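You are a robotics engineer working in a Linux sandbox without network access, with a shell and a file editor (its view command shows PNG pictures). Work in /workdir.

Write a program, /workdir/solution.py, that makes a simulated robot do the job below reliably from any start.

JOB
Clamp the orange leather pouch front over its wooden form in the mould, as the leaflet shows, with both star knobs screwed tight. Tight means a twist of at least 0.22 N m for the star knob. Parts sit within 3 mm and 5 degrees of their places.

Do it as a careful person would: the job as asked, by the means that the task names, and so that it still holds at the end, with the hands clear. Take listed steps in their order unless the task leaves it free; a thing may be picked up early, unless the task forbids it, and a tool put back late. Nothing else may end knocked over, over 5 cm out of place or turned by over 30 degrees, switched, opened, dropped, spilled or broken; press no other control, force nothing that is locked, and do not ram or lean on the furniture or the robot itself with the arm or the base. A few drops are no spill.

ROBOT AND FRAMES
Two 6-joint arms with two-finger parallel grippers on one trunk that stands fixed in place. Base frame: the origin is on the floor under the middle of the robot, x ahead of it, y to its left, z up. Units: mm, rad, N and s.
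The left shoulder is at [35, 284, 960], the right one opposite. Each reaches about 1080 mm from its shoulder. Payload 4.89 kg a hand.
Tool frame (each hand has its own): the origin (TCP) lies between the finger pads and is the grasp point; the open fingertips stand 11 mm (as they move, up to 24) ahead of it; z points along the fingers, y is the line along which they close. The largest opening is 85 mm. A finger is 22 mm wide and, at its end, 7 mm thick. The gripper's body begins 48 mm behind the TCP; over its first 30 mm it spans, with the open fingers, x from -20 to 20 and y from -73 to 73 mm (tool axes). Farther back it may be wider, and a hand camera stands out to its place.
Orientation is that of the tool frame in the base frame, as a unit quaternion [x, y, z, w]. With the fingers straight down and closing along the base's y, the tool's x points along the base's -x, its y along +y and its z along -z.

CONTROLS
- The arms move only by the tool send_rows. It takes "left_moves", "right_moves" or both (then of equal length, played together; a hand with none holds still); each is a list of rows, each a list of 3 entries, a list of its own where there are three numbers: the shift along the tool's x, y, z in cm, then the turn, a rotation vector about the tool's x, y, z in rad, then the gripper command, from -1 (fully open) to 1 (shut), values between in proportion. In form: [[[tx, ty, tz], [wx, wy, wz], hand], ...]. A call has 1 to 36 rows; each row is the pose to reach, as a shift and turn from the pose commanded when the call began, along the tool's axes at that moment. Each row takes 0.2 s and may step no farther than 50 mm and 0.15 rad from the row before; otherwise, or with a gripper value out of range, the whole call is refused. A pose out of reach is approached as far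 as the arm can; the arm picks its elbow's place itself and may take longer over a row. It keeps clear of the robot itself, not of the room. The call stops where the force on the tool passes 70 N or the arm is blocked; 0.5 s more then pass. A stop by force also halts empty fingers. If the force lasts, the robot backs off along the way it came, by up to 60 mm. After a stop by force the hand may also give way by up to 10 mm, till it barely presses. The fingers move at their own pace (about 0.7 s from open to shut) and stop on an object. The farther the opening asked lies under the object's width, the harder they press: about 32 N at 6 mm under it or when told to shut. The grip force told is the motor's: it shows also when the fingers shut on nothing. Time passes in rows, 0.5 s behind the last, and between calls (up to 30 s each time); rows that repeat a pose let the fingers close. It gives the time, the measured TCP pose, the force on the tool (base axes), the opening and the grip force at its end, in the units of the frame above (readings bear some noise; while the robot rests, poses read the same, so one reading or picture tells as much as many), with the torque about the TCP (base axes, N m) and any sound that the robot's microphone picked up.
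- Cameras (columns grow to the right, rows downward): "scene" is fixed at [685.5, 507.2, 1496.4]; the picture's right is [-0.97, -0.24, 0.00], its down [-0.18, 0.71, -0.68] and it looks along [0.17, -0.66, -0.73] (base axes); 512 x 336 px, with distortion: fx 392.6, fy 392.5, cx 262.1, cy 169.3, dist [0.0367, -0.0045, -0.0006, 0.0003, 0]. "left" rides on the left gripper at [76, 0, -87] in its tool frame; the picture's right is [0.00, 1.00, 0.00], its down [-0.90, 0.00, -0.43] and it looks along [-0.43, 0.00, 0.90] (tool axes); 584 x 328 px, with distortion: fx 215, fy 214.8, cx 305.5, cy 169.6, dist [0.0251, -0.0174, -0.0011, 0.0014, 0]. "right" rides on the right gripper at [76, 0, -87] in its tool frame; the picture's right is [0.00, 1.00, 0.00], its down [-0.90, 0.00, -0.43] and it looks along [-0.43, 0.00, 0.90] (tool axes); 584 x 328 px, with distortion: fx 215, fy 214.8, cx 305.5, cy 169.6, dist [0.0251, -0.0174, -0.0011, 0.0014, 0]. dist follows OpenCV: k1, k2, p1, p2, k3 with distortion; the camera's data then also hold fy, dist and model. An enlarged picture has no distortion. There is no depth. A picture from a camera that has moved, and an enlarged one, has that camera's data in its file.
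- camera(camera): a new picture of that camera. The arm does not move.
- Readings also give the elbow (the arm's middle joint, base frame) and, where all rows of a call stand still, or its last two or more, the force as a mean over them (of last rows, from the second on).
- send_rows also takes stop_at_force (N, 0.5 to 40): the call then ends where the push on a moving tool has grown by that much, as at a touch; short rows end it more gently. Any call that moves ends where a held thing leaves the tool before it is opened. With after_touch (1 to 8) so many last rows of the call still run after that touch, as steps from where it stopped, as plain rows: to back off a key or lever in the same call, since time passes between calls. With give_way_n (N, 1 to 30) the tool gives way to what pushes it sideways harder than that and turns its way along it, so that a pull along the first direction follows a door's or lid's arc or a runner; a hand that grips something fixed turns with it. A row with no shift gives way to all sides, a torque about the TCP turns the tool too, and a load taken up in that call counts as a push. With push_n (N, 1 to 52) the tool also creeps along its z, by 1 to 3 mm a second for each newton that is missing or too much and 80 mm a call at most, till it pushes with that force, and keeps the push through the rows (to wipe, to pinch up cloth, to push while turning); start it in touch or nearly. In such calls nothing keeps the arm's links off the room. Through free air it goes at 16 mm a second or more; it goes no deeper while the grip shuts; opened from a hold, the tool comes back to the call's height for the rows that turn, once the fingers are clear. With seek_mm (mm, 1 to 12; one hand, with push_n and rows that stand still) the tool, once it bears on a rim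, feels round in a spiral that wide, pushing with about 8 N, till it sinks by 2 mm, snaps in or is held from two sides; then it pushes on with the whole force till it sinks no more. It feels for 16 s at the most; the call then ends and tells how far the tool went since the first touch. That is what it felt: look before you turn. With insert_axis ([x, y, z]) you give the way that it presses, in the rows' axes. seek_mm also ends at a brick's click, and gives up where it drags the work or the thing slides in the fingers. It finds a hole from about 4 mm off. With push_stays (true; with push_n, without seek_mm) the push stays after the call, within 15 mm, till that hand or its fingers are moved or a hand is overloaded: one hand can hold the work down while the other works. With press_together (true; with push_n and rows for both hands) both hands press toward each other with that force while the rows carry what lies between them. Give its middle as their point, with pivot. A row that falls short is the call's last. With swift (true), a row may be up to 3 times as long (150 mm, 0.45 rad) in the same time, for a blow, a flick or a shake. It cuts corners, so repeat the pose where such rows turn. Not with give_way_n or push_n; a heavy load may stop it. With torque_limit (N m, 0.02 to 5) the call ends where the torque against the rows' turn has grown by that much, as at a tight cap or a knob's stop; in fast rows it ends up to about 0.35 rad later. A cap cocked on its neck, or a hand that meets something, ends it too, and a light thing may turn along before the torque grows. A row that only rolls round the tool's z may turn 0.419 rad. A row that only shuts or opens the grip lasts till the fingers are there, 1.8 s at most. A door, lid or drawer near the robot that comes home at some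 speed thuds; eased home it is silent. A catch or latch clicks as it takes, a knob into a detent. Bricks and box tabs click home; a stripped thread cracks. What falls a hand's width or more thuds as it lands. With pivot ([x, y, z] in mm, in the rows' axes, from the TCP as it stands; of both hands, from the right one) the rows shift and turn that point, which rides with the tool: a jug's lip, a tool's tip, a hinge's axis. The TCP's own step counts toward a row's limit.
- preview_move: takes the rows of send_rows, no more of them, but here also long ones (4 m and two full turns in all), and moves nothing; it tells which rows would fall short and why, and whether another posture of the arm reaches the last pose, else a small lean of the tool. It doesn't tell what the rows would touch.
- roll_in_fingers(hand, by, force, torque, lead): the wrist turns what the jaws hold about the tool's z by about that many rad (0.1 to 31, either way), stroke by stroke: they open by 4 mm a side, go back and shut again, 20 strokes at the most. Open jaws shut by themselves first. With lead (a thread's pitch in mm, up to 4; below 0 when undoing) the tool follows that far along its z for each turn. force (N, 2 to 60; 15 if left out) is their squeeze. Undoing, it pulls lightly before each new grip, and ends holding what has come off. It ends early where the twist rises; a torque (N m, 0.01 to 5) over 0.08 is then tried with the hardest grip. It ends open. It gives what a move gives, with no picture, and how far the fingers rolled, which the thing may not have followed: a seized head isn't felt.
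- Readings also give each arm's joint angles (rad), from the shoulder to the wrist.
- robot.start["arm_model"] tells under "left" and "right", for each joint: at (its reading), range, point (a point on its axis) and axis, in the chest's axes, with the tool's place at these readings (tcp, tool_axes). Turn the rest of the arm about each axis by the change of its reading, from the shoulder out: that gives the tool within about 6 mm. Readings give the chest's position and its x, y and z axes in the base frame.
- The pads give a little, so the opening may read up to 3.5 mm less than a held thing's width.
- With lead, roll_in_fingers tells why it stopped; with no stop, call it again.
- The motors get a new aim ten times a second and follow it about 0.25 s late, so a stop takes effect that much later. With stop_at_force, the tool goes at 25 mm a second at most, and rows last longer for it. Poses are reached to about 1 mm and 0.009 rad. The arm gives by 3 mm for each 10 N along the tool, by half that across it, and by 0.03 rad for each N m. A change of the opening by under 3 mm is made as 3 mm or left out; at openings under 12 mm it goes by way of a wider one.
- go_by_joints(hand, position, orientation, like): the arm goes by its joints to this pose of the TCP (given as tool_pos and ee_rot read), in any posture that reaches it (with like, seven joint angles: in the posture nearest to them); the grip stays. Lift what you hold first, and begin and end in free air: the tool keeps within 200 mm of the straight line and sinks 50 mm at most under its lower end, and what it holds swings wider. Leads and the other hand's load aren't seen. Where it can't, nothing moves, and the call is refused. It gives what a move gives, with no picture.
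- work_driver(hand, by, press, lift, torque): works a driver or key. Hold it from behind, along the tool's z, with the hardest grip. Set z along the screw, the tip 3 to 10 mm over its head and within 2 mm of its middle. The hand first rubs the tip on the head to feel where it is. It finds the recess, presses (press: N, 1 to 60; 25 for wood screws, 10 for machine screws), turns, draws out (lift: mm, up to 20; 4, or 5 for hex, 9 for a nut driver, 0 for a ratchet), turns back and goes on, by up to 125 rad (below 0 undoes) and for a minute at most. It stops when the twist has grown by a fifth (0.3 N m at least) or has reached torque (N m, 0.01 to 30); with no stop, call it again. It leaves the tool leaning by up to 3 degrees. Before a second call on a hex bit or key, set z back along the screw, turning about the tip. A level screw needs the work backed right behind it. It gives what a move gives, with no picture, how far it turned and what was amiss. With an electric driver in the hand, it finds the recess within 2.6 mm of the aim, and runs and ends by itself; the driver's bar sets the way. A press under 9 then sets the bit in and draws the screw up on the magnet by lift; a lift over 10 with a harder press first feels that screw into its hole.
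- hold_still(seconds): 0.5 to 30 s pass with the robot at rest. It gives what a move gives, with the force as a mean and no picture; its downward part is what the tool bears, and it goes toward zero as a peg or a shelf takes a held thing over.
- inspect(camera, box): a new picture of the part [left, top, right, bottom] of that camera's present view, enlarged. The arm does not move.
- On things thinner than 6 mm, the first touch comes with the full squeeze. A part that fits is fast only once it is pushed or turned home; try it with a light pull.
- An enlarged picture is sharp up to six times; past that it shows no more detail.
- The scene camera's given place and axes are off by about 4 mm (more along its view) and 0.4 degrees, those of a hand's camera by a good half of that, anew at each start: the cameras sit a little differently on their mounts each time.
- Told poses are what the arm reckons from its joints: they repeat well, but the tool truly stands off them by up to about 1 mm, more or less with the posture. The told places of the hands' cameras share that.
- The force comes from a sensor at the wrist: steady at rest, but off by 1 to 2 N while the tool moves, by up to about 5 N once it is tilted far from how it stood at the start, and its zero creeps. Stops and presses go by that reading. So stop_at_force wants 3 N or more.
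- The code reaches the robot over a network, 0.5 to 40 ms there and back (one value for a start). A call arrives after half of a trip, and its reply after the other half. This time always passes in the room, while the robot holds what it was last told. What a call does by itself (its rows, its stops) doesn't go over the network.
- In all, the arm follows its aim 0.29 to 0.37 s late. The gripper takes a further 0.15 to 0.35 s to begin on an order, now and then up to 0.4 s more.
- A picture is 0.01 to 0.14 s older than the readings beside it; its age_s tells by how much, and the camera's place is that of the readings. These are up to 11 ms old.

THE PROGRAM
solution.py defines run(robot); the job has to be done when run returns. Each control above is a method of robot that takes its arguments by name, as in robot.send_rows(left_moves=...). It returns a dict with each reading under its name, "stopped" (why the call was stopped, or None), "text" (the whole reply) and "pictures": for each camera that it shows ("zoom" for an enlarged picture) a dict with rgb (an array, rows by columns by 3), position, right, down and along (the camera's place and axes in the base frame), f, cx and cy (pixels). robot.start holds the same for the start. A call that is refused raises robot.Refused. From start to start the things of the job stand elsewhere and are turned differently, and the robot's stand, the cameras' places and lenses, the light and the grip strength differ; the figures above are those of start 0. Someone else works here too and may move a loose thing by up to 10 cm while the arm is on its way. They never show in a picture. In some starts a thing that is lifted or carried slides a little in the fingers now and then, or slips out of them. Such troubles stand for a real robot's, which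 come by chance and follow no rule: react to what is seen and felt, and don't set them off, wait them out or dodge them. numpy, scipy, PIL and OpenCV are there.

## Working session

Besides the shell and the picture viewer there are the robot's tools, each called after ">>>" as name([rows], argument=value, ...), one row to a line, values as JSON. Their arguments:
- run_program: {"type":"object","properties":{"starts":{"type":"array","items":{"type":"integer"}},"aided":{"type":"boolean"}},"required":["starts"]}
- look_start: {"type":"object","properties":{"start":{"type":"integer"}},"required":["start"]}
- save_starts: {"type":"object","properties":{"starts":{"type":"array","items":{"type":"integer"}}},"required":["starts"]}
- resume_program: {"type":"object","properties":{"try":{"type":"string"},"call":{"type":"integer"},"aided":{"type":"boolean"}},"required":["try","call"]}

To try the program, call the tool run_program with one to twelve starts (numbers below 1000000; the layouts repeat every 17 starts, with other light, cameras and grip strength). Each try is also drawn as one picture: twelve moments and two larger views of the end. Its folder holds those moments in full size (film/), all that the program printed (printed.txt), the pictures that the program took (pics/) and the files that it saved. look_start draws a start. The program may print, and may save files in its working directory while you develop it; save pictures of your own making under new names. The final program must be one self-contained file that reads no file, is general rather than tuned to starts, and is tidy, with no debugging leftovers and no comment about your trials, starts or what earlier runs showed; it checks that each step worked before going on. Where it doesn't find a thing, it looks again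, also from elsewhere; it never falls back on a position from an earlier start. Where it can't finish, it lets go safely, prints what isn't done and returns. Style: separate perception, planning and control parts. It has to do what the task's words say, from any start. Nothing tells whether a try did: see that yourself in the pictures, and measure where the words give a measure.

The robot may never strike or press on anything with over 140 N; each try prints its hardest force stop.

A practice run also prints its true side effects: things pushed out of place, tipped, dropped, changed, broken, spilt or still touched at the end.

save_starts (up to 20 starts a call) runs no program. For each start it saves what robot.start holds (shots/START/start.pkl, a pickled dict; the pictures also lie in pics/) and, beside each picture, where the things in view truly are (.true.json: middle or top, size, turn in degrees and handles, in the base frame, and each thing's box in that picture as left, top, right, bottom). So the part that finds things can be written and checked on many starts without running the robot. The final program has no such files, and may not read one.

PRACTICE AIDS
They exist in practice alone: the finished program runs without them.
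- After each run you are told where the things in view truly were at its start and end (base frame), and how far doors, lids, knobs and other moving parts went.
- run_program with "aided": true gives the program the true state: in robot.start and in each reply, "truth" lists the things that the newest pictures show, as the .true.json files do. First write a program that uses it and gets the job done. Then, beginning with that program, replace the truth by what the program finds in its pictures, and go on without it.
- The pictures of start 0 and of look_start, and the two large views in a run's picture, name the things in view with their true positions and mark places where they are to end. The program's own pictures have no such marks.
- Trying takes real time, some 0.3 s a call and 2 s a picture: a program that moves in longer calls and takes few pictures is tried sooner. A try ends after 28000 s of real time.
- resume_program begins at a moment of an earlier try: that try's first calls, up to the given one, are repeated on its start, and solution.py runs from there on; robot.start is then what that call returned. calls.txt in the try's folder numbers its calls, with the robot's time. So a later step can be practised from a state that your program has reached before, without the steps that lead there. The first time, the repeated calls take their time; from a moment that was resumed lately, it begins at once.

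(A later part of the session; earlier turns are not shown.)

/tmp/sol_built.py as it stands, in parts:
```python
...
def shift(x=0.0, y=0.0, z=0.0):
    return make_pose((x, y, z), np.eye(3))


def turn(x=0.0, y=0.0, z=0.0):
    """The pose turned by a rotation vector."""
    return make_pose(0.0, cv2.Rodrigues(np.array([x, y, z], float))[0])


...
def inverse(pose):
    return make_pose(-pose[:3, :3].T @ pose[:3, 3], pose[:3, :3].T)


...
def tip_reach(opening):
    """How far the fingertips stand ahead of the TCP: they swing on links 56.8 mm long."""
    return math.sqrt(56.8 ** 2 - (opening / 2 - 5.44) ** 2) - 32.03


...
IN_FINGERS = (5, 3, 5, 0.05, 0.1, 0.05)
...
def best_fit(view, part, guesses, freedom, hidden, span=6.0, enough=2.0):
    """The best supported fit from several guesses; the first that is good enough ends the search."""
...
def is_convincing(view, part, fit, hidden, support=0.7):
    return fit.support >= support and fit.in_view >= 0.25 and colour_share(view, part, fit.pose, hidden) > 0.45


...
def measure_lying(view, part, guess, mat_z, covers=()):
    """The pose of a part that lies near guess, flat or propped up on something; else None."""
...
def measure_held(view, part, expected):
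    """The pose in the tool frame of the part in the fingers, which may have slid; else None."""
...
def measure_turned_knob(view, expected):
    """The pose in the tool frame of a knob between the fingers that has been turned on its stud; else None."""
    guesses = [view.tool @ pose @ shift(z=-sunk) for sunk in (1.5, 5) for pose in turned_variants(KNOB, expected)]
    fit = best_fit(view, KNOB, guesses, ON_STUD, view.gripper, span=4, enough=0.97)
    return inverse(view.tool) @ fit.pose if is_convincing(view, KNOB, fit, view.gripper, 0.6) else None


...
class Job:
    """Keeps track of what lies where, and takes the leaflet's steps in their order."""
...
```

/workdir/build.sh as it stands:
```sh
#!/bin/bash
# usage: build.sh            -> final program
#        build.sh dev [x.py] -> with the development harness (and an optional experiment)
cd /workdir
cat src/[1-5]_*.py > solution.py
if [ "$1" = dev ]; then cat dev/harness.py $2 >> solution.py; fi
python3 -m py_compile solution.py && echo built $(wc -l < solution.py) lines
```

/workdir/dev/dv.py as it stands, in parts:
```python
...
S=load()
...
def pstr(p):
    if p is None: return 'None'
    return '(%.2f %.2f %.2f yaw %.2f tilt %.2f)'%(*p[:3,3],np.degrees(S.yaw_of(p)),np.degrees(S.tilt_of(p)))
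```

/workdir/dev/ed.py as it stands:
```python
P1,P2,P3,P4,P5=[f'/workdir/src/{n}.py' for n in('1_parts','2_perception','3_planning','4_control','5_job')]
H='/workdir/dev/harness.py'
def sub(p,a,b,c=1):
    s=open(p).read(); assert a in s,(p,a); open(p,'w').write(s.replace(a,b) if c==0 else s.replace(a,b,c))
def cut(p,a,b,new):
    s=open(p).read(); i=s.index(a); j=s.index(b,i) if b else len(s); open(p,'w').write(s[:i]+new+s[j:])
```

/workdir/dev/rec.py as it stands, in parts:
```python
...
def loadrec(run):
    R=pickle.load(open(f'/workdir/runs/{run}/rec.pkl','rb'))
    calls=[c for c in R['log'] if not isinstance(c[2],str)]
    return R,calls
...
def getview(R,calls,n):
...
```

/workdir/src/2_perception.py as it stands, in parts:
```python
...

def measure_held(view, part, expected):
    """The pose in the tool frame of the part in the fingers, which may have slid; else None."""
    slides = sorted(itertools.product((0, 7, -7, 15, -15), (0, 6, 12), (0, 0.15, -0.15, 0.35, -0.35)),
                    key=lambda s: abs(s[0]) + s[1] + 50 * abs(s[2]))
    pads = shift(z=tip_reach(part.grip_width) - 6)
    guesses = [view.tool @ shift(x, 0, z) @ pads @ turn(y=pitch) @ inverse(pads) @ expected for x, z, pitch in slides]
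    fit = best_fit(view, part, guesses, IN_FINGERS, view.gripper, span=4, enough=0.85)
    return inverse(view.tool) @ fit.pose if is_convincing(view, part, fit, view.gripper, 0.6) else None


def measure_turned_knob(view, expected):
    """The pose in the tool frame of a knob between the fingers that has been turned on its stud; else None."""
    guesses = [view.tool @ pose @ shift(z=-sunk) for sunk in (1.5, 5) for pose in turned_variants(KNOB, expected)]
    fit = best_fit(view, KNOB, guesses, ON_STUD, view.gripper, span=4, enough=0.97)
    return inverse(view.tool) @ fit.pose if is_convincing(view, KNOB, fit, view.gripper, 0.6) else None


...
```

View /tmp/o.png

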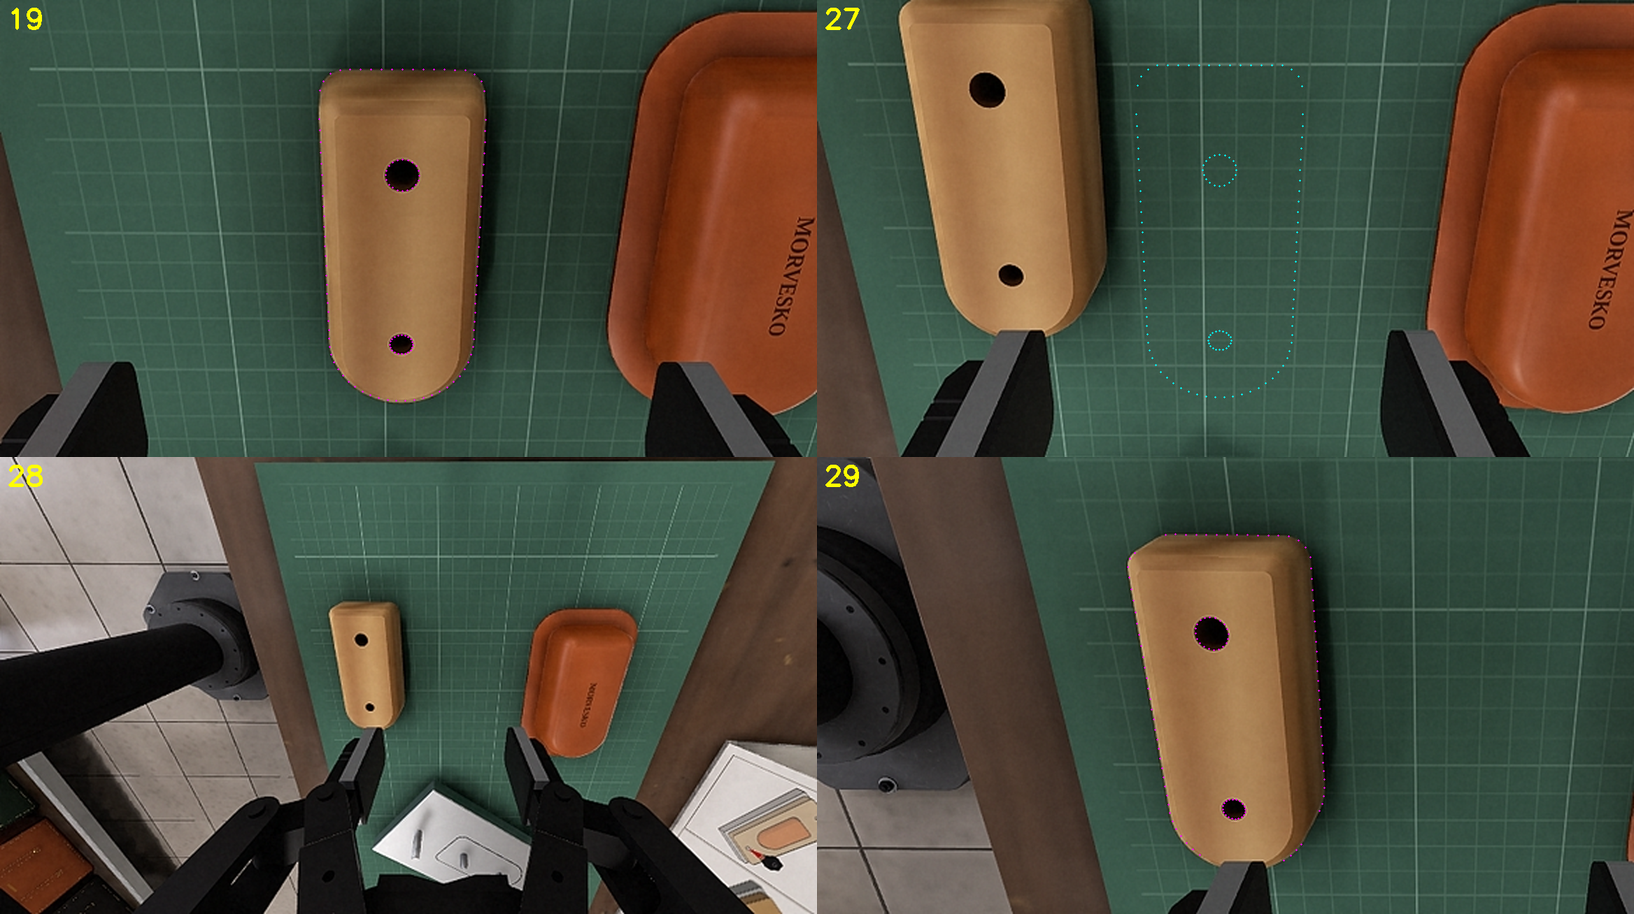

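```bash
cd /workdir/dev && python3 rec.py 012_start0 113 116 122 141 144 149 2>&1 | tail -1; sed -n 1,200p ../runs/012_start0/printed.txt | cut -c1-200 | grep -n "^\[1[2-5]" | grep -v held | head -20
```

```text
IndexError: list index out of range
65:[124  212.0]    ~ send_rows left [824.8, -50.5, 803.8] F [0.1, 0.3, 1.2] T [0.11, 0.05, 0.01] gap 51.6 ['stopped in row 13 (left hand): TOUCH']
66:[124  212.0]   felt True: part in base frame (1.0 -0.1 19.2 yaw -0.4 tilt 0.2) F [0.1 0.3 1.2]
67:[129  218.3]   lying pouch front guess (837.4 -61.0 770.1 yaw -38.0 tilt 0.0) -> (837.9 -61.6 771.0 yaw -38.2 tilt 0.0)
68:[129  218.3] PLAN clamp frame right into_mould=True cost 0.24 grasp [-0. 39. 26.] lean 0.00 goal (837.4 -61.0 773.1 yaw -38.0 tilt 0.0)
69:[132  226.5]   mould True (837.4 -61.1 752.0 yaw -38.0 tilt 0.0)
70:[134  229.2]   lying clamp frame guess (802.8 -324.2 762.1 yaw -89.6 tilt 0.0) -> (803.3 -324.5 762.9 yaw -89.6 tilt 0.0)
74:[146  246.9]   felt False: part in base frame (0.3 -0.5 42.3 yaw -0.1 tilt 0.1) F [-0.5  0.9 -1. ]
75:[151  253.2]   lying clamp frame guess (837.4 -61.1 773.0 yaw -38.0 tilt 0.0) -> (838.4 -61.2 773.8 yaw -37.9 tilt 0.0)
76:[151  253.2] PLAN star knob right into_mould=True cost 0.09 grasp [-0.  0. 36.] lean 0.00 goal (906.7 -115.3 784.0 yaw -8.0 tilt 0.0)
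77:[153  255.5]   mould True (838.0 -61.3 752.0 yaw -37.9 tilt 0.0)
78:[155  258.1]   lying star knob guess (928.7 -372.9 750.4 yaw -30.4 tilt 0.0) -> (928.2 -374.0 750.4 yaw -29.0 tilt 0.0)
```

```bash
cd /workdir/dev && python3 rec.py 012_start0 113 116 122 144 2>&1 | tail -1
```

```text
(no output)
```

View /tmp/o.png

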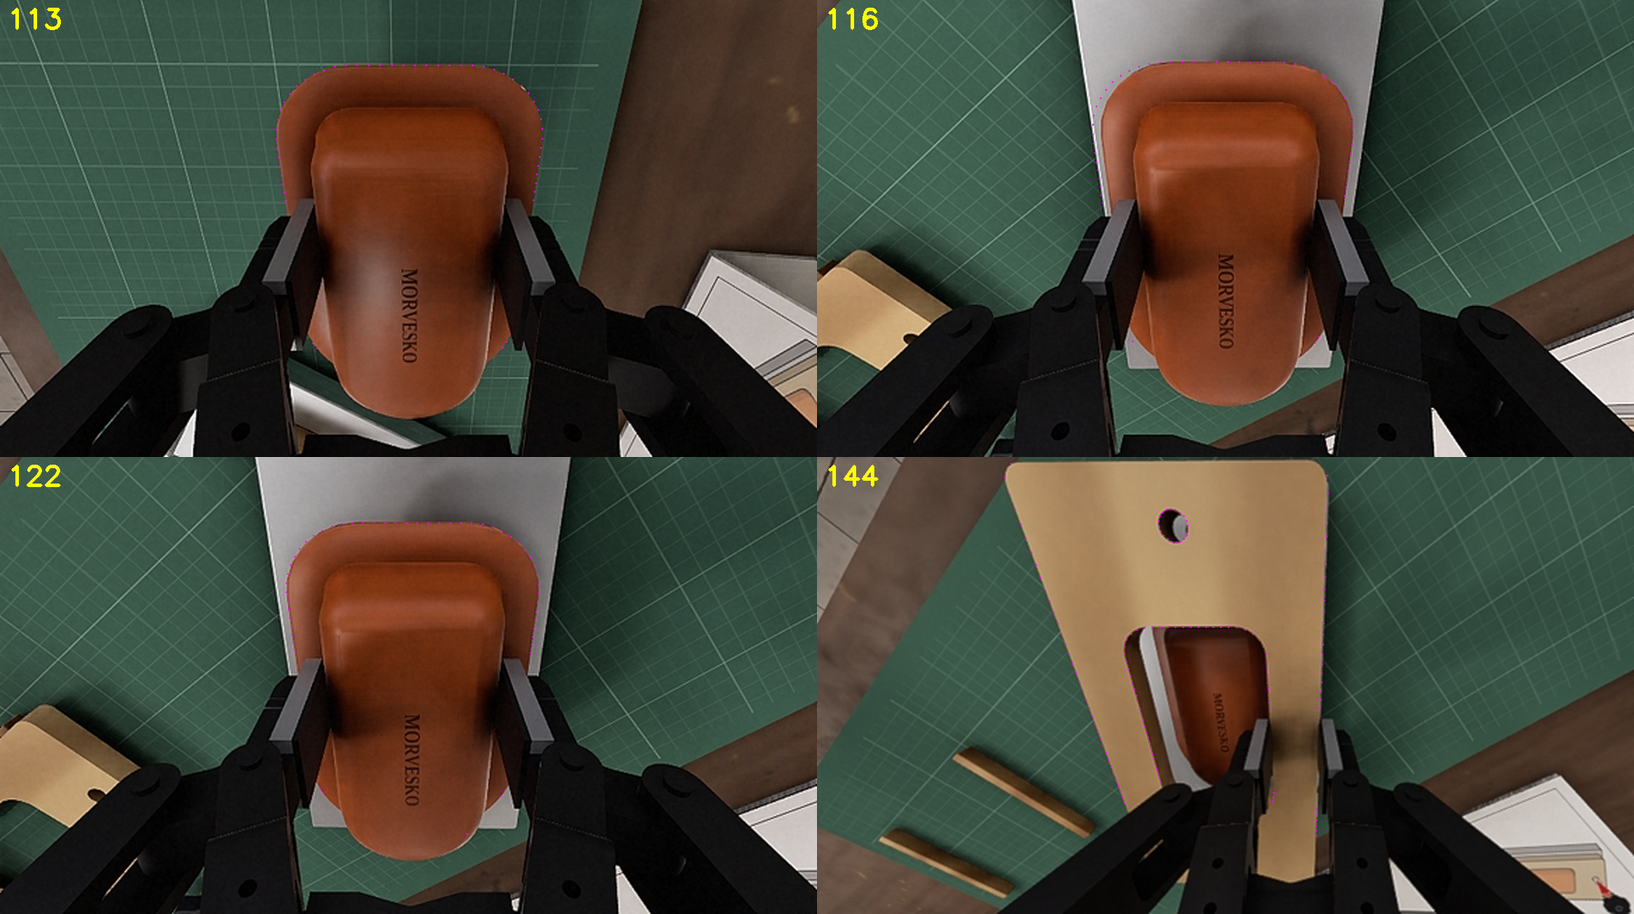

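```bash
cd /workdir/dev && cat t3.py; ls ../runs; cat > t5.py <<'E'
from rec import *
import glob,os
for run in sys.argv[2:]:
    R,calls=loadrec(run)
    for tag,n,cam,tool,things in R['views']:
        if tag!=sys.argv[1]: continue
        v,th=getview(R,calls,n); part,exp=th[0]; old=th[1][1]
        sup=[]
        of=S.best_fit
        def bf(*a,**k):
            r=of(*a,**k); sup.append(r.support); return r
        S.best_fit=bf
        t=time.time()
        if tag=='held': r=S.measure_held(v,part,inverse(v.tool)@exp); r=None if r is None else v.tool@r
        if tag=='knob': r=S.measure_turned_knob(v,inverse(v.tool)@exp); r=None if r is None else v.tool@r
        if tag=='lying': r=S.measure_lying(v,part,exp,752.0)
        S.best_fit=of
        d=None if r is None or old is None else (inverse(old)@r)[:3,3].round(1)
        print(run,n,part.name,'sup',np.round(sup,2),'t %.2f'%(time.time()-t),'old' if old is not None else 'NONE','->',d if d is not None else pstr(r))
E
python3 t5.py held 012_start0 012_start1 011_start10
```

```text
from rec import *
R,calls=loadrec(sys.argv[1])
for tag,n,cam,tool,things in R['views']:
    if n>410: break
    v,th=getview(R,calls,n); part,guess=th[0]; old=th[1][1]
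    if tag=='lying': r=measure_lying(v,part,guess,752.3)
    elif tag=='held':
        r=measure_held(v,part,inverse(tool)@guess); r=None if r is None else tool@r
    elif tag=='stud': r=measure_stud(v,shift(z=752-guess[2,3])@guess,[])
    elif n>315:
        part=FRAME; g=shift(z=752-guess[2,3])@guess@SEATS[FRAME]
        things=[(STUD,g@shift(z=-20.4)@s) for s in STUDS]+[(POUCH,g@shift(z=-2.4))]
        hidden=v.gripper|v.mask(upper_solids(things,g,FRAME),margin=3)
        f=fit_edges(v,FRAME,g,LYING_ANYHOW,hidden,6); r=f.pose; print(f.support,f.in_view)
    else: continue
    if 60<n<250 and tag=='held': continue
    print(n,tag,part.name,pstr(old),'->',pstr(r))
002_start0
003_start4
004_start4
005_start4
006_start4
007_start4
008_start10
008_start4
008_start6
009_start0
010_start6
011_start10
012_start0
012_start1
012_start0 38 form sup [0.99] t 0.03 old -> [-0.  0. -0.]
012_start0 63 form sup [0.99] t 0.02 old -> [-0.  0.  0.]
012_start0 66 form sup [0.96] t 0.02 old -> [ 0. -0. -0.]
012_start0 69 form sup [1.] t 0.02 old -> [-0.  0.  0.]
012_start0 86 pouch front sup [1.] t 0.02 old -> [-0.  0.  0.]
012_start0 110 pouch front sup [1.] t 0.02 old -> [ 0.  0. -0.]
012_start0 113 pouch front sup [1.] t 0.02 old -> [ 0. -0.  0.]
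012_start0 116 pouch front sup [0.88] t 0.02 old -> [ 0. -0.  0.]
012_start0 122 pouch front sup [0.98] t 0.02 old -> [-0. -0.  0.]
012_start0 138 clamp frame sup [1.] t 0.03 old -> [ 0. -0.  0.]
012_start0 141 clamp frame sup [1.] t 0.02 old -> [0. 0. 0.]
012_start0 144 clamp frame sup [0.99] t 0.02 old -> [-0. -0. -0.]
012_start0 159 star knob sup [0.96] t 0.02 old -> [ 0.  0. -0.]
012_start0 162 star knob sup [1.] t 0.02 old -> [ 0.  0. -0.]
012_start0 167 star knob sup [0.97] t 0.02 old -> [-0.  0. -0.]
012_start0 186 star knob sup [0.95] t 0.02 old -> [ 0. -0. -0.]
012_start0 189 star knob sup [0.99] t 0.02 old -> [-0. -0.  0.]
012_start0 194 star knob sup [0.99] t 0.02 old -> [ 0. -0.  0.]
012_start1 37 form sup [0.99] t 0.02 old -> [-0. -0.  0.]
012_start1 40 form sup [0.98] t 0.02 old -> [0. 0. 0.]
012_start1 43 form sup [0.99] t 0.02 old -> [ 0.  0. -0.]
012_start1 58 pouch front sup [0.98] t 0.02 old -> [-0.  0.  0.]
012_start1 61 pouch front sup [0.95] t 0.02 old -> [ 0. -0.  0.]
012_start1 64 pouch front sup [0.89] t 0.02 old -> [-0.  0. -0.]
012_start1 79 clamp frame sup [1.] t 0.02 old -> [ 0. -0. -0.]
012_start1 82 clamp frame sup [1.] t 0.02 old -> [ 0. -0.  0.]
012_start1 85 clamp frame sup [1.] t 0.02 old -> [0. 0. 0.]
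012_start1 100 star knob sup [0.99] t 0.02 old -> [ 0. -0. -0.]
012_start1 109 star knob sup [0.98] t 0.02 old -> [ 0. -0. -0.]
012_start1 112 star knob sup [0.99] t 0.02 old -> [-0.  0.  0.]
012_start1 117 star knob sup [0.97] t 0.02 old -> [-0. -0.  0.]
012_start1 137 star knob sup [0.93] t 0.02 old -> [0. 0. 0.]
012_start1 140 star knob sup [0.97] t 0.02 old -> [0. 0. 0.]
012_start1 145 star knob sup [0.95] t 0.02 old -> [0. 0. 0.]
011_start10 23 form sup [0.99] t 0.02 old -> [ 0. -0. -0.]
011_start10 26 form sup [0.93] t 0.02 old -> [-0. -0. -0.]
011_start10 30 form sup [0.96] t 0.02 old -> [0. 0. 0.]
011_start10 45 pouch front sup [0.91] t 0.02 old -> [-0. -0. -0.]
011_start10 48 pouch front sup [0.94] t 0.02 old -> [ 0.  0. -0.]
011_start10 52 pouch front sup [0.91] t 0.02 old -> [-0. -0. -0.]
011_start10 68 clamp frame sup [1.] t 0.02 old -> [ 0. -0.  0.]
011_start10 71 clamp frame sup [1.] t 0.02 old -> [ 0.  0. -0.]
011_start10 75 clamp frame sup [1.] t 0.02 old -> [-0. -0.  0.]
011_start10 90 star knob sup [0.97] t 0.02 old -> [0. 0. 0.]
011_start10 93 star knob sup [0.99] t 0.02 old -> [0. 0. 0.]
011_start10 98 star knob sup [0.97] t 0.02 old -> [ 0.  0. -0.]
```

```bash
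cd /workdir/dev && python3 - <<'E'
from ed import *
cut(P2,'def measure_held','def measure_turned_knob','''def measure_held(view, part, expected):
    """The pose in the tool frame of the part in the fingers, which may have slid; else None."""
    pads = shift(z=tip_reach(part.grip_width) - 6)

    def slid(alongs, downs, pitches):
        return [view.tool @ shift(x, 0, z) @ pads @ turn(y=pitch) @ inverse(pads) @ expected
                for pitch, x, z in itertools.product(pitches, alongs, downs)]

    fit = best_fit(view, part, slid((0, 5, -5), (0, 4, 8, 12), (0,)), IN_FINGERS, view.gripper, span=4, enough=0.97)
    if fit.support < 0.85:
        guesses = [fit.pose, *slid((0, 7, -7, 15, -15), (0, 6, 12), (0, 0.15, -0.15, 0.35, -0.35))]
        fit = best_fit(view, part, guesses, IN_FINGERS, view.gripper, span=4, enough=0.9)
    return inverse(view.tool) @ fit.pose if is_convincing(view, part, fit, view.gripper, 0.6) else None


''')
E
python3 t5.py held 012_start0 012_start1 011_start10 | awk '{ if ($0 !~ /\[ ?-?0\. +-?0\. +-?0\.\]/) print }'
```

```text
012_start0 116 pouch front sup [0.98] t 0.03 old -> [ 1.1  1.  -2.9]
012_start1 64 pouch front sup [0.93] t 0.11 old -> [0.  0.1 0. ]
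012_start1 137 star knob sup [0.95] t 0.14 old -> [ 0.1  0.  -0.1]
012_start1 145 star knob sup [0.96] t 0.13 old -> [ 0.1  0.2 -0.2]
```

```bash
cd /workdir && cat > dev/exp_fast.py <<'E'

SNUG_HEIGHT = 45.0
_init = Job.__init__
def _fast(self, robot):
    _init(self, robot); self.screwing = [(0, False), (1, False)]
Job.__init__ = _fast
MAX_SETBACKS = 9
E
./build.sh dev dev/exp_fast.py
```

```text
built 1498 lines
```

>>> run_program(starts=[19,20,22,24,25,26,28,29,30,31,32,33])

```text
start 19: the program ran to its end; ended at 237 s after 170 calls; force stops 0; side effects: none; picture: runs/013_start19/film.png
truly, at the start (base frame, mm): mould base middle [766.0, -134.0, 775.0], turned -104.0 degrees; pouch form middle [791.0, 92.0, 764.0], turned -90.0 degrees; moulded pouch front middle [896.0, 92.0, 766.0], turned -90.0 degrees; clamp frame middle [796.0, -378.0, 768.0], turned -90.0 degrees; star knob middle [901.0, -338.0, 764.0], turned -90.0 degrees; star knob middle [901.0, -418.0, 764.0], turned -90.0 degrees
truly, at the end (base frame, mm): mould base middle [766.0, -134.0, 775.0], turned -104.0 degrees; pouch form middle [766.0, -134.0, 782.0], turned -104.0 degrees; moulded pouch front middle [765.0, -133.0, 784.0], turned -104.0 degrees; clamp frame middle [766.0, -134.0, 779.0], turned -104.0 degrees; star knob middle [787.0, -49.0, 805.0], turned -73.0 degrees; star knob middle [744.0, -220.0, 805.0], turned -74.0 degrees
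.2] change [-0.  -0.  -0.1] rot [-0.1 -0.1  0. ]
[122  171.8]   felt False: part in base frame (-0.8 -0.0 42.4 yaw 0.1 tilt 0.1) F [ 0.3  0.5 -0.8]
[127  178.0]   lying clamp frame guess (766.6 -133.8 773.1 yaw -104.0 tilt 0.0) -> (767.3 -133.1 773.9 yaw -103.8 tilt 0.0)
[127  178.0] PLAN star knob right into_mould=True cost 0.03 grasp [-0.  0. 36.] lean 0.00 goal (745.2 -219.2 784.1 yaw 46.0 tilt 0.0)
[129  182.0]   mould True (766.9 -133.8 752.1 yaw -103.9 tilt 0.0)
[131  184.5]   lying star knob guess (902.4 -419.1 751.3 yaw 30.0 tilt 0.0) -> (901.9 -418.4 751.3 yaw 89.2 tilt 0.0)
[135  190.8]   held star knob tool-in-part [ 0.2 -0.7 34.3] change [-0.6  1.2  2. ] rot [0.3 0.4 0.7]
[138  194.3]   held star knob tool-in-part [ 0.2 -0.5 34.7] change [-0.6  0.6  1.6] rot [0.2 0.6 0.5]
[141  198.4]   stud (745.8 -219.2 752.1 yaw -103.9 tilt 0.0) -> (744.7 -219.5 752.1 yaw -103.9 tilt 0.0)
[143  200.1]   held star knob tool-in-part [ 0.3 -0.5 34.6] change [0.1 0.1 0.1] rot [ 0.2 -0.2  0. ]
[145  203.2]    ~ send_rows right [745.2, -219.6, 827.9] F [0.7, 0.1, 0.8] T [-0.03, 0.03, 0.02] gap 36.8 ['stopped in row 6 (right hand): TOUCH']
[145  203.2]   felt True: part in base frame (88.5 -1.1 41.2 yaw 150.1 tilt 0.2) F [0.7 0.1 0.8]
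[147  204.6]   knob (744.5 -219.7 793.2 yaw 46.3 tilt 0.1) in tool [ 0.7 -0.1 34.6]
[147  204.6] PLAN star knob right into_mould=True cost 0.07 grasp [-0.  0. 36.] lean 0.00 goal (788.0 -48.3 784.1 yaw -13.9 tilt 0.0)
[150  208.4]   mould True (766.8 -133.7 752.1 yaw -104.0 tilt 0.0)
[152  211.3]   lying star knob guess (902.6 -338.9 751.3 yaw -29.3 tilt 0.0) -> (901.6 -338.4 751.3 yaw -30.6 tilt 0.0)
[156  217.0]   held star knob tool-in-part [ 1.  -0.1 34.5] change [-1.2  0.   1.8] rot [-0.2  0.6  0.4]
[159  220.7]   held star knob tool-in-part [ 0.8 -0.  34.7] change [-1.2 -0.1  1.5] rot [-0.2  0.6  0.4]
[162  225.5]   stud (788.0 -48.3 752.1 yaw -104.0 tilt 0.0) -> (787.3 -48.9 752.1 yaw -104.0 tilt 0.0)
[164  227.2]   held star knob tool-in-part [ 0.7 -0.2 34.7] change [ 0.1 -0.1  0.1] rot [-0.3 -0.   7.4]
[166  230.7]    ~ send_rows right [788.2, -49.2, 828.0] F [0.4, 0.5, 0.6] T [-0.13, 0.04, 0.01] gap 36.4 ['stopped in row 7 (right hand): TOUCH']
[166  230.7]   felt True: part in base frame (-87.4 -0.4 41.3 yaw 90.3 tilt 0.1) F [0.4 0.5 0.6]
[168  232.1]   knob (787.1 -48.8 793.1 yaw -12.8 tilt 0.1) in tool [ 1.1 -0.2 34.7]
Done: the pouch front is clamped over its form and both star knobs are tight.
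[170  237.4] END cpu 10.0

start 20: the program ran to its end; ended at 207 s after 138 calls; force stops 0; side effects: none; picture: runs/013_start20/film.png
truly, at the start (base frame, mm): mould base middle [762.0, -39.0, 775.0], turned 0.0 degrees; pouch form middle [746.0, 140.0, 764.0], turned -90.0 degrees; moulded pouch front middle [851.0, 140.0, 766.0], turned -90.0 degrees; clamp frame middle [750.0, -330.0, 768.0], turned -90.0 degrees; star knob middle [855.0, -290.0, 764.0], turned -90.0 degrees; star knob middle [861.0, -346.0, 764.0], turned -160.0 degrees; pouch mould board middle [785.0, -80.0, 751.0], turned -90.0 degrees
truly, at the end (base frame, mm): mould base middle [762.0, -39.0, 775.0], turned 0.0 degrees; pouch form middle [763.0, -39.0, 782.0], turned 0.0 degrees; moulded pouch front middle [762.0, -40.0, 784.0], turned 0.0 degrees; clamp frame middle [763.0, -39.0, 779.0], turned 0.0 degrees; star knob middle [850.0, -39.0, 805.0], turned -60.0 degrees; star knob middle [674.0, -39.0, 805.0], turned -150.0 degrees
 0.0) -> (850.2 -39.5 752.9 yaw -0.3 tilt 0.0)
[ 96  144.2]   held star knob tool-in-part [ 0.5 -0.6 35.2] change [ 0.1  0.1 -0.1] rot [ 0.4 -0.1  0.1]
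[ 98  147.7]    ~ send_rows right [851.3, -39.2, 828.7] F [0.2, 0.2, 0.3] T [-0.04, -0.03, 0.01] gap 36.8 ['stopped in row 7 (right hand): TOUCH']
[ 98  147.7]   felt True: part in base frame (87.1 0.1 40.7 yaw 60.1 tilt 0.3) F [0.2 0.2 0.3]
[100  149.2]   knob (850.6 -39.8 793.5 yaw 59.8 tilt 0.0) in tool [ 1.1  0.  35.1]
[100  149.2] PLAN star knob right into_mould=True cost 0.09 grasp [-0.  0. 36.] lean 0.00 goal (675.3 -38.5 784.9 yaw 29.7 tilt 0.0)
[103  153.3]   mould True (763.4 -38.5 752.9 yaw -0.1 tilt 0.0)
[105  156.5]   lying star knob guess (864.0 -346.2 751.7 yaw 20.5 tilt 0.0) -> (862.1 -346.0 751.8 yaw 20.0 tilt 0.0)
[109  162.5]   held star knob None
Trying again: the star knob is not to be seen in the fingers.
[110  165.3] PLAN star knob right into_mould=True cost 0.09 grasp [-0.  0. 36.] lean 0.00 goal (675.4 -38.3 784.9 yaw 29.9 tilt 0.0)
[112  168.5]   mould True (763.1 -38.4 752.9 yaw -0.1 tilt 0.0)
[114  171.7]   lying star knob guess (862.1 -346.0 751.8 yaw 20.0 tilt 0.0) -> None
[116  171.7]   lying star knob guess (790.0 -315.0 752.9 yaw 0.0 tilt 0.0) -> (790.3 -316.2 752.9 yaw 22.3 tilt 0.0)
Trying again: the star knob is no longer where it was.
[116  171.7] PLAN star knob right into_mould=True cost 0.09 grasp [-0.  0. 36.] lean 0.00 goal (675.1 -38.2 784.9 yaw 29.9 tilt 0.0)
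[118  176.6]   mould True (763.1 -38.5 752.9 yaw -0.1 tilt 0.0)
[120  179.3]   lying star knob guess (790.3 -316.2 752.9 yaw 22.3 tilt 0.0) -> (790.3 -316.2 752.9 yaw 22.8 tilt 0.0)
[124  185.4]   held star knob tool-in-part [ 0.4 -0.2 36.3] change [-0.5  0.   0.3] rot [-0.   0.4  0.1]
[127  189.9]   held star knob tool-in-part [ 0.5 -0.1 36. ] change [-0.5 -0.3  0.2] rot [-0.6  0.1 -0. ]
[130  194.9]   stud (675.1 -38.3 752.9 yaw -0.1 tilt 0.0) -> (674.3 -39.5 752.9 yaw -0.1 tilt 0.0)
[132  196.7]   held star knob tool-in-part [ 0.5 -0.1 36.1] change [ 0.1  0.1 -0.1] rot [ 0.1 -0.   0. ]
[134  200.2]    ~ send_rows right [675.1, -39.2, 829.6] F [0.3, 0.7, 0.1] T [-0.09, 0.04, 0.02] gap 36.8 ['stopped in row 7 (right hand): TOUCH']
[134  200.2]   felt True: part in base frame (-88.6 -1.2 40.6 yaw 29.8 tilt 0.3) F [0.3 0.7 0.1]
[136  201.9]   knob (674.7 -39.6 793.5 yaw 29.7 tilt 0.0) in tool [ 0.4 -0.1 36.2]
Done: the pouch front is clamped over its form and both star knobs are tight.
[138  207.2] END cpu 8.2

start 22: the program ran to its end; ended at 276 s after 185 calls; force stops 0; side effects: none; picture: runs/013_start22/film.png
truly, at the start (base frame, mm): mould base middle [768.0, 4.0, 775.0], turned 162.0 degrees; pouch form middle [795.0, 225.0, 764.0], turned -91.0 degrees; moulded pouch front middle [929.0, 224.0, 766.0], turned -105.0 degrees; clamp frame middle [793.0, -245.0, 768.0], turned -91.0 degrees; star knob middle [899.0, -206.0, 764.0], turned -91.0 degrees; star knob middle [914.0, -274.0, 764.0], turned 36.0 degrees; pouch mould board middle [831.0, 5.0, 751.0], turned -91.0 degrees
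truly, at the end (base frame, mm): mould base middle [768.0, 4.0, 775.0], turned 162.0 degrees; pouch form middle [769.0, 4.0, 782.0], turned 162.0 degrees; moulded pouch front middle [769.0, 5.0, 784.0], turned 162.0 degrees; clamp frame middle [769.0, 4.0, 779.0], turned 162.0 degrees; star knob middle [685.0, 31.0, 805.0], turned -78.0 degrees; star knob middle [852.0, -23.0, 805.0], turned 42.0 degrees

[136  202.3]   lying star knob guess (901.5 -206.5 750.6 yaw 29.3 tilt 0.0) -> (899.8 -205.4 750.6 yaw 28.4 tilt 0.0)
[140  209.2]   held star knob tool-in-part [ 1.6  0.7 33.5] change [-1.6 -0.4  2.4] rot [-0.1  0.7  0.6]
[143  213.6]   held star knob tool-in-part [ 1.6 -0.1 33.7] change [-1.9 -0.   2.6] rot [-0.1  0.4  0.8]
[146  218.2]   stud (685.5 31.3 752.4 yaw 161.9 tilt 0.0) -> (684.2 30.5 752.4 yaw 161.9 tilt 0.0)
[148  220.1]   held star knob tool-in-part [ 1.7 -0.1 33.6] change [ 0.1 -0.   0. ] rot [-0.1 -0.2  0.1]
[150  223.4]    ~ send_rows right [686.1, 31.9, 826.9] F [0.0, 0.2, 0.7] T [-0.01, -0.01, 0.0] gap 36.8 ['stopped in row 6 (right hand): TOUCH']
[150  223.4]   felt True: part in base frame (88.5 0.7 40.9 yaw -120.2 tilt 0.2) F [0.  0.2 0.7]
[152  225.1]   knob (684.4 31.0 793.7 yaw 41.8 tilt 0.1) in tool [ 1.8 -0.  33.6]
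[153  226.7] PLAN star knob right into_mould=True cost 0.09 grasp [-0.  0. 36.] lean 0.00 goal (852.8 -23.4 784.4 yaw -18.1 tilt 0.0)
[156  231.3]   mould True (768.5 3.9 752.4 yaw 162.1 tilt 0.0)
[158  233.9]   lying star knob guess (916.7 -274.3 750.6 yaw -23.0 tilt 0.0) -> (917.7 -275.1 747.4 yaw -24.3 tilt 4.9)
[162  240.3]   held star knob tool-in-part [ 1.3 -0.3 30.7] change [-4.2 -0.1  6. ] rot [-1.1  5.1  0.8]
Trying again: the star knob is not between the fingers.
[163  242.5] PLAN star knob right into_mould=True cost 0.09 grasp [-0. -0. 36.] lean 0.00 goal (852.2 -23.1 784.4 yaw -17.9 tilt 0.0)
[165  245.7]   mould True (769.0 4.1 752.4 yaw 161.7 tilt 0.0)
[167  248.3]   lying star knob guess (917.7 -275.1 747.4 yaw -24.3 tilt 4.9) -> (913.5 -273.4 753.6 yaw -23.4 tilt 0.0)
[171  254.3]   held star knob tool-in-part [-0.  -0.2 36.9] change [-0.1 -0.5 -0.4] rot [-0.6  0.4 -0.1]
[174  258.7]   held star knob tool-in-part [-0.2 -0.3 37.1] change [ 0.1 -0.  -0.8] rot [-0.5  0.2  0. ]
[177  263.6]   stud (852.5 -23.6 752.4 yaw 161.7 tilt 0.0) -> (852.1 -23.3 752.4 yaw 161.7 tilt 0.0)
[179  265.4]   held star knob tool-in-part [ 0.  -0.2 36.6] change [ 0.1 -0.1  0.4] rot [ 0.  -0.5  6.8]
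[181  269.1]    ~ send_rows right [852.2, -23.3, 830.2] F [0.4, 0.0, 0.8] T [0.01, -0.03, -0.02] gap 36.3 ['stopped in row 7 (right hand): TOUCH']
[181  269.1]   felt True: part in base frame (-87.7 -0.3 41.1 yaw 179.9 tilt 0.2) F [0.4 0.  0.8]
[183  270.6]   knob (852.3 -23.1 793.6 yaw -17.7 tilt 0.1) in tool [ 0.  -0.1 36.8]
Done: the pouch front is clamped over its form and both star knobs are tight.
[185  276.4] END cpu 9.6

start 24: the program ran to its end; ended at 202 s after 141 calls; force stops 0; side effects: none; picture: runs/013_start24/film.png
truly, at the start (base frame, mm): mould base middle [859.0, -158.0, 775.0], turned -91.0 degrees; pouch form middle [801.0, 63.0, 764.0], turned -91.0 degrees; moulded pouch front middle [906.0, 62.0, 766.0], turned -91.0 degrees; clamp frame middle [801.0, -407.0, 768.0], turned -91.0 degrees; star knob middle [903.0, -378.0, 764.0], turned 59.0 degrees; star knob middle [908.0, -467.0, 764.0], turned 38.0 degrees; pouch mould board middle [839.0, -158.0, 751.0], turned -91.0 degrees
truly, at the end (base frame, mm): mould base middle [859.0, -158.0, 775.0], turned -91.0 degrees; pouch form middle [859.0, -158.0, 782.0], turned -91.0 degrees; moulded pouch front middle [859.0, -158.0, 784.0], turned -90.0 degrees; clamp frame middle [860.0, -158.0, 779.0], turned -91.0 degrees; star knob middle [860.0, -70.0, 805.0], turned 89.0 degrees; star knob middle [858.0, -246.0, 805.0], turned 60.0 degrees
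26.7] change [-0. -0. -0.] rot [ 0. -0.  0.]
[ 92  133.0]   felt False: part in base frame (0.0 0.6 42.4 yaw -0.1 tilt 0.2) F [-0.1 -0.5 -0.3]
[ 97  139.8]   lying clamp frame guess (858.7 -157.8 773.5 yaw -90.5 tilt 0.0) -> (860.0 -157.4 773.9 yaw -90.4 tilt 0.0)
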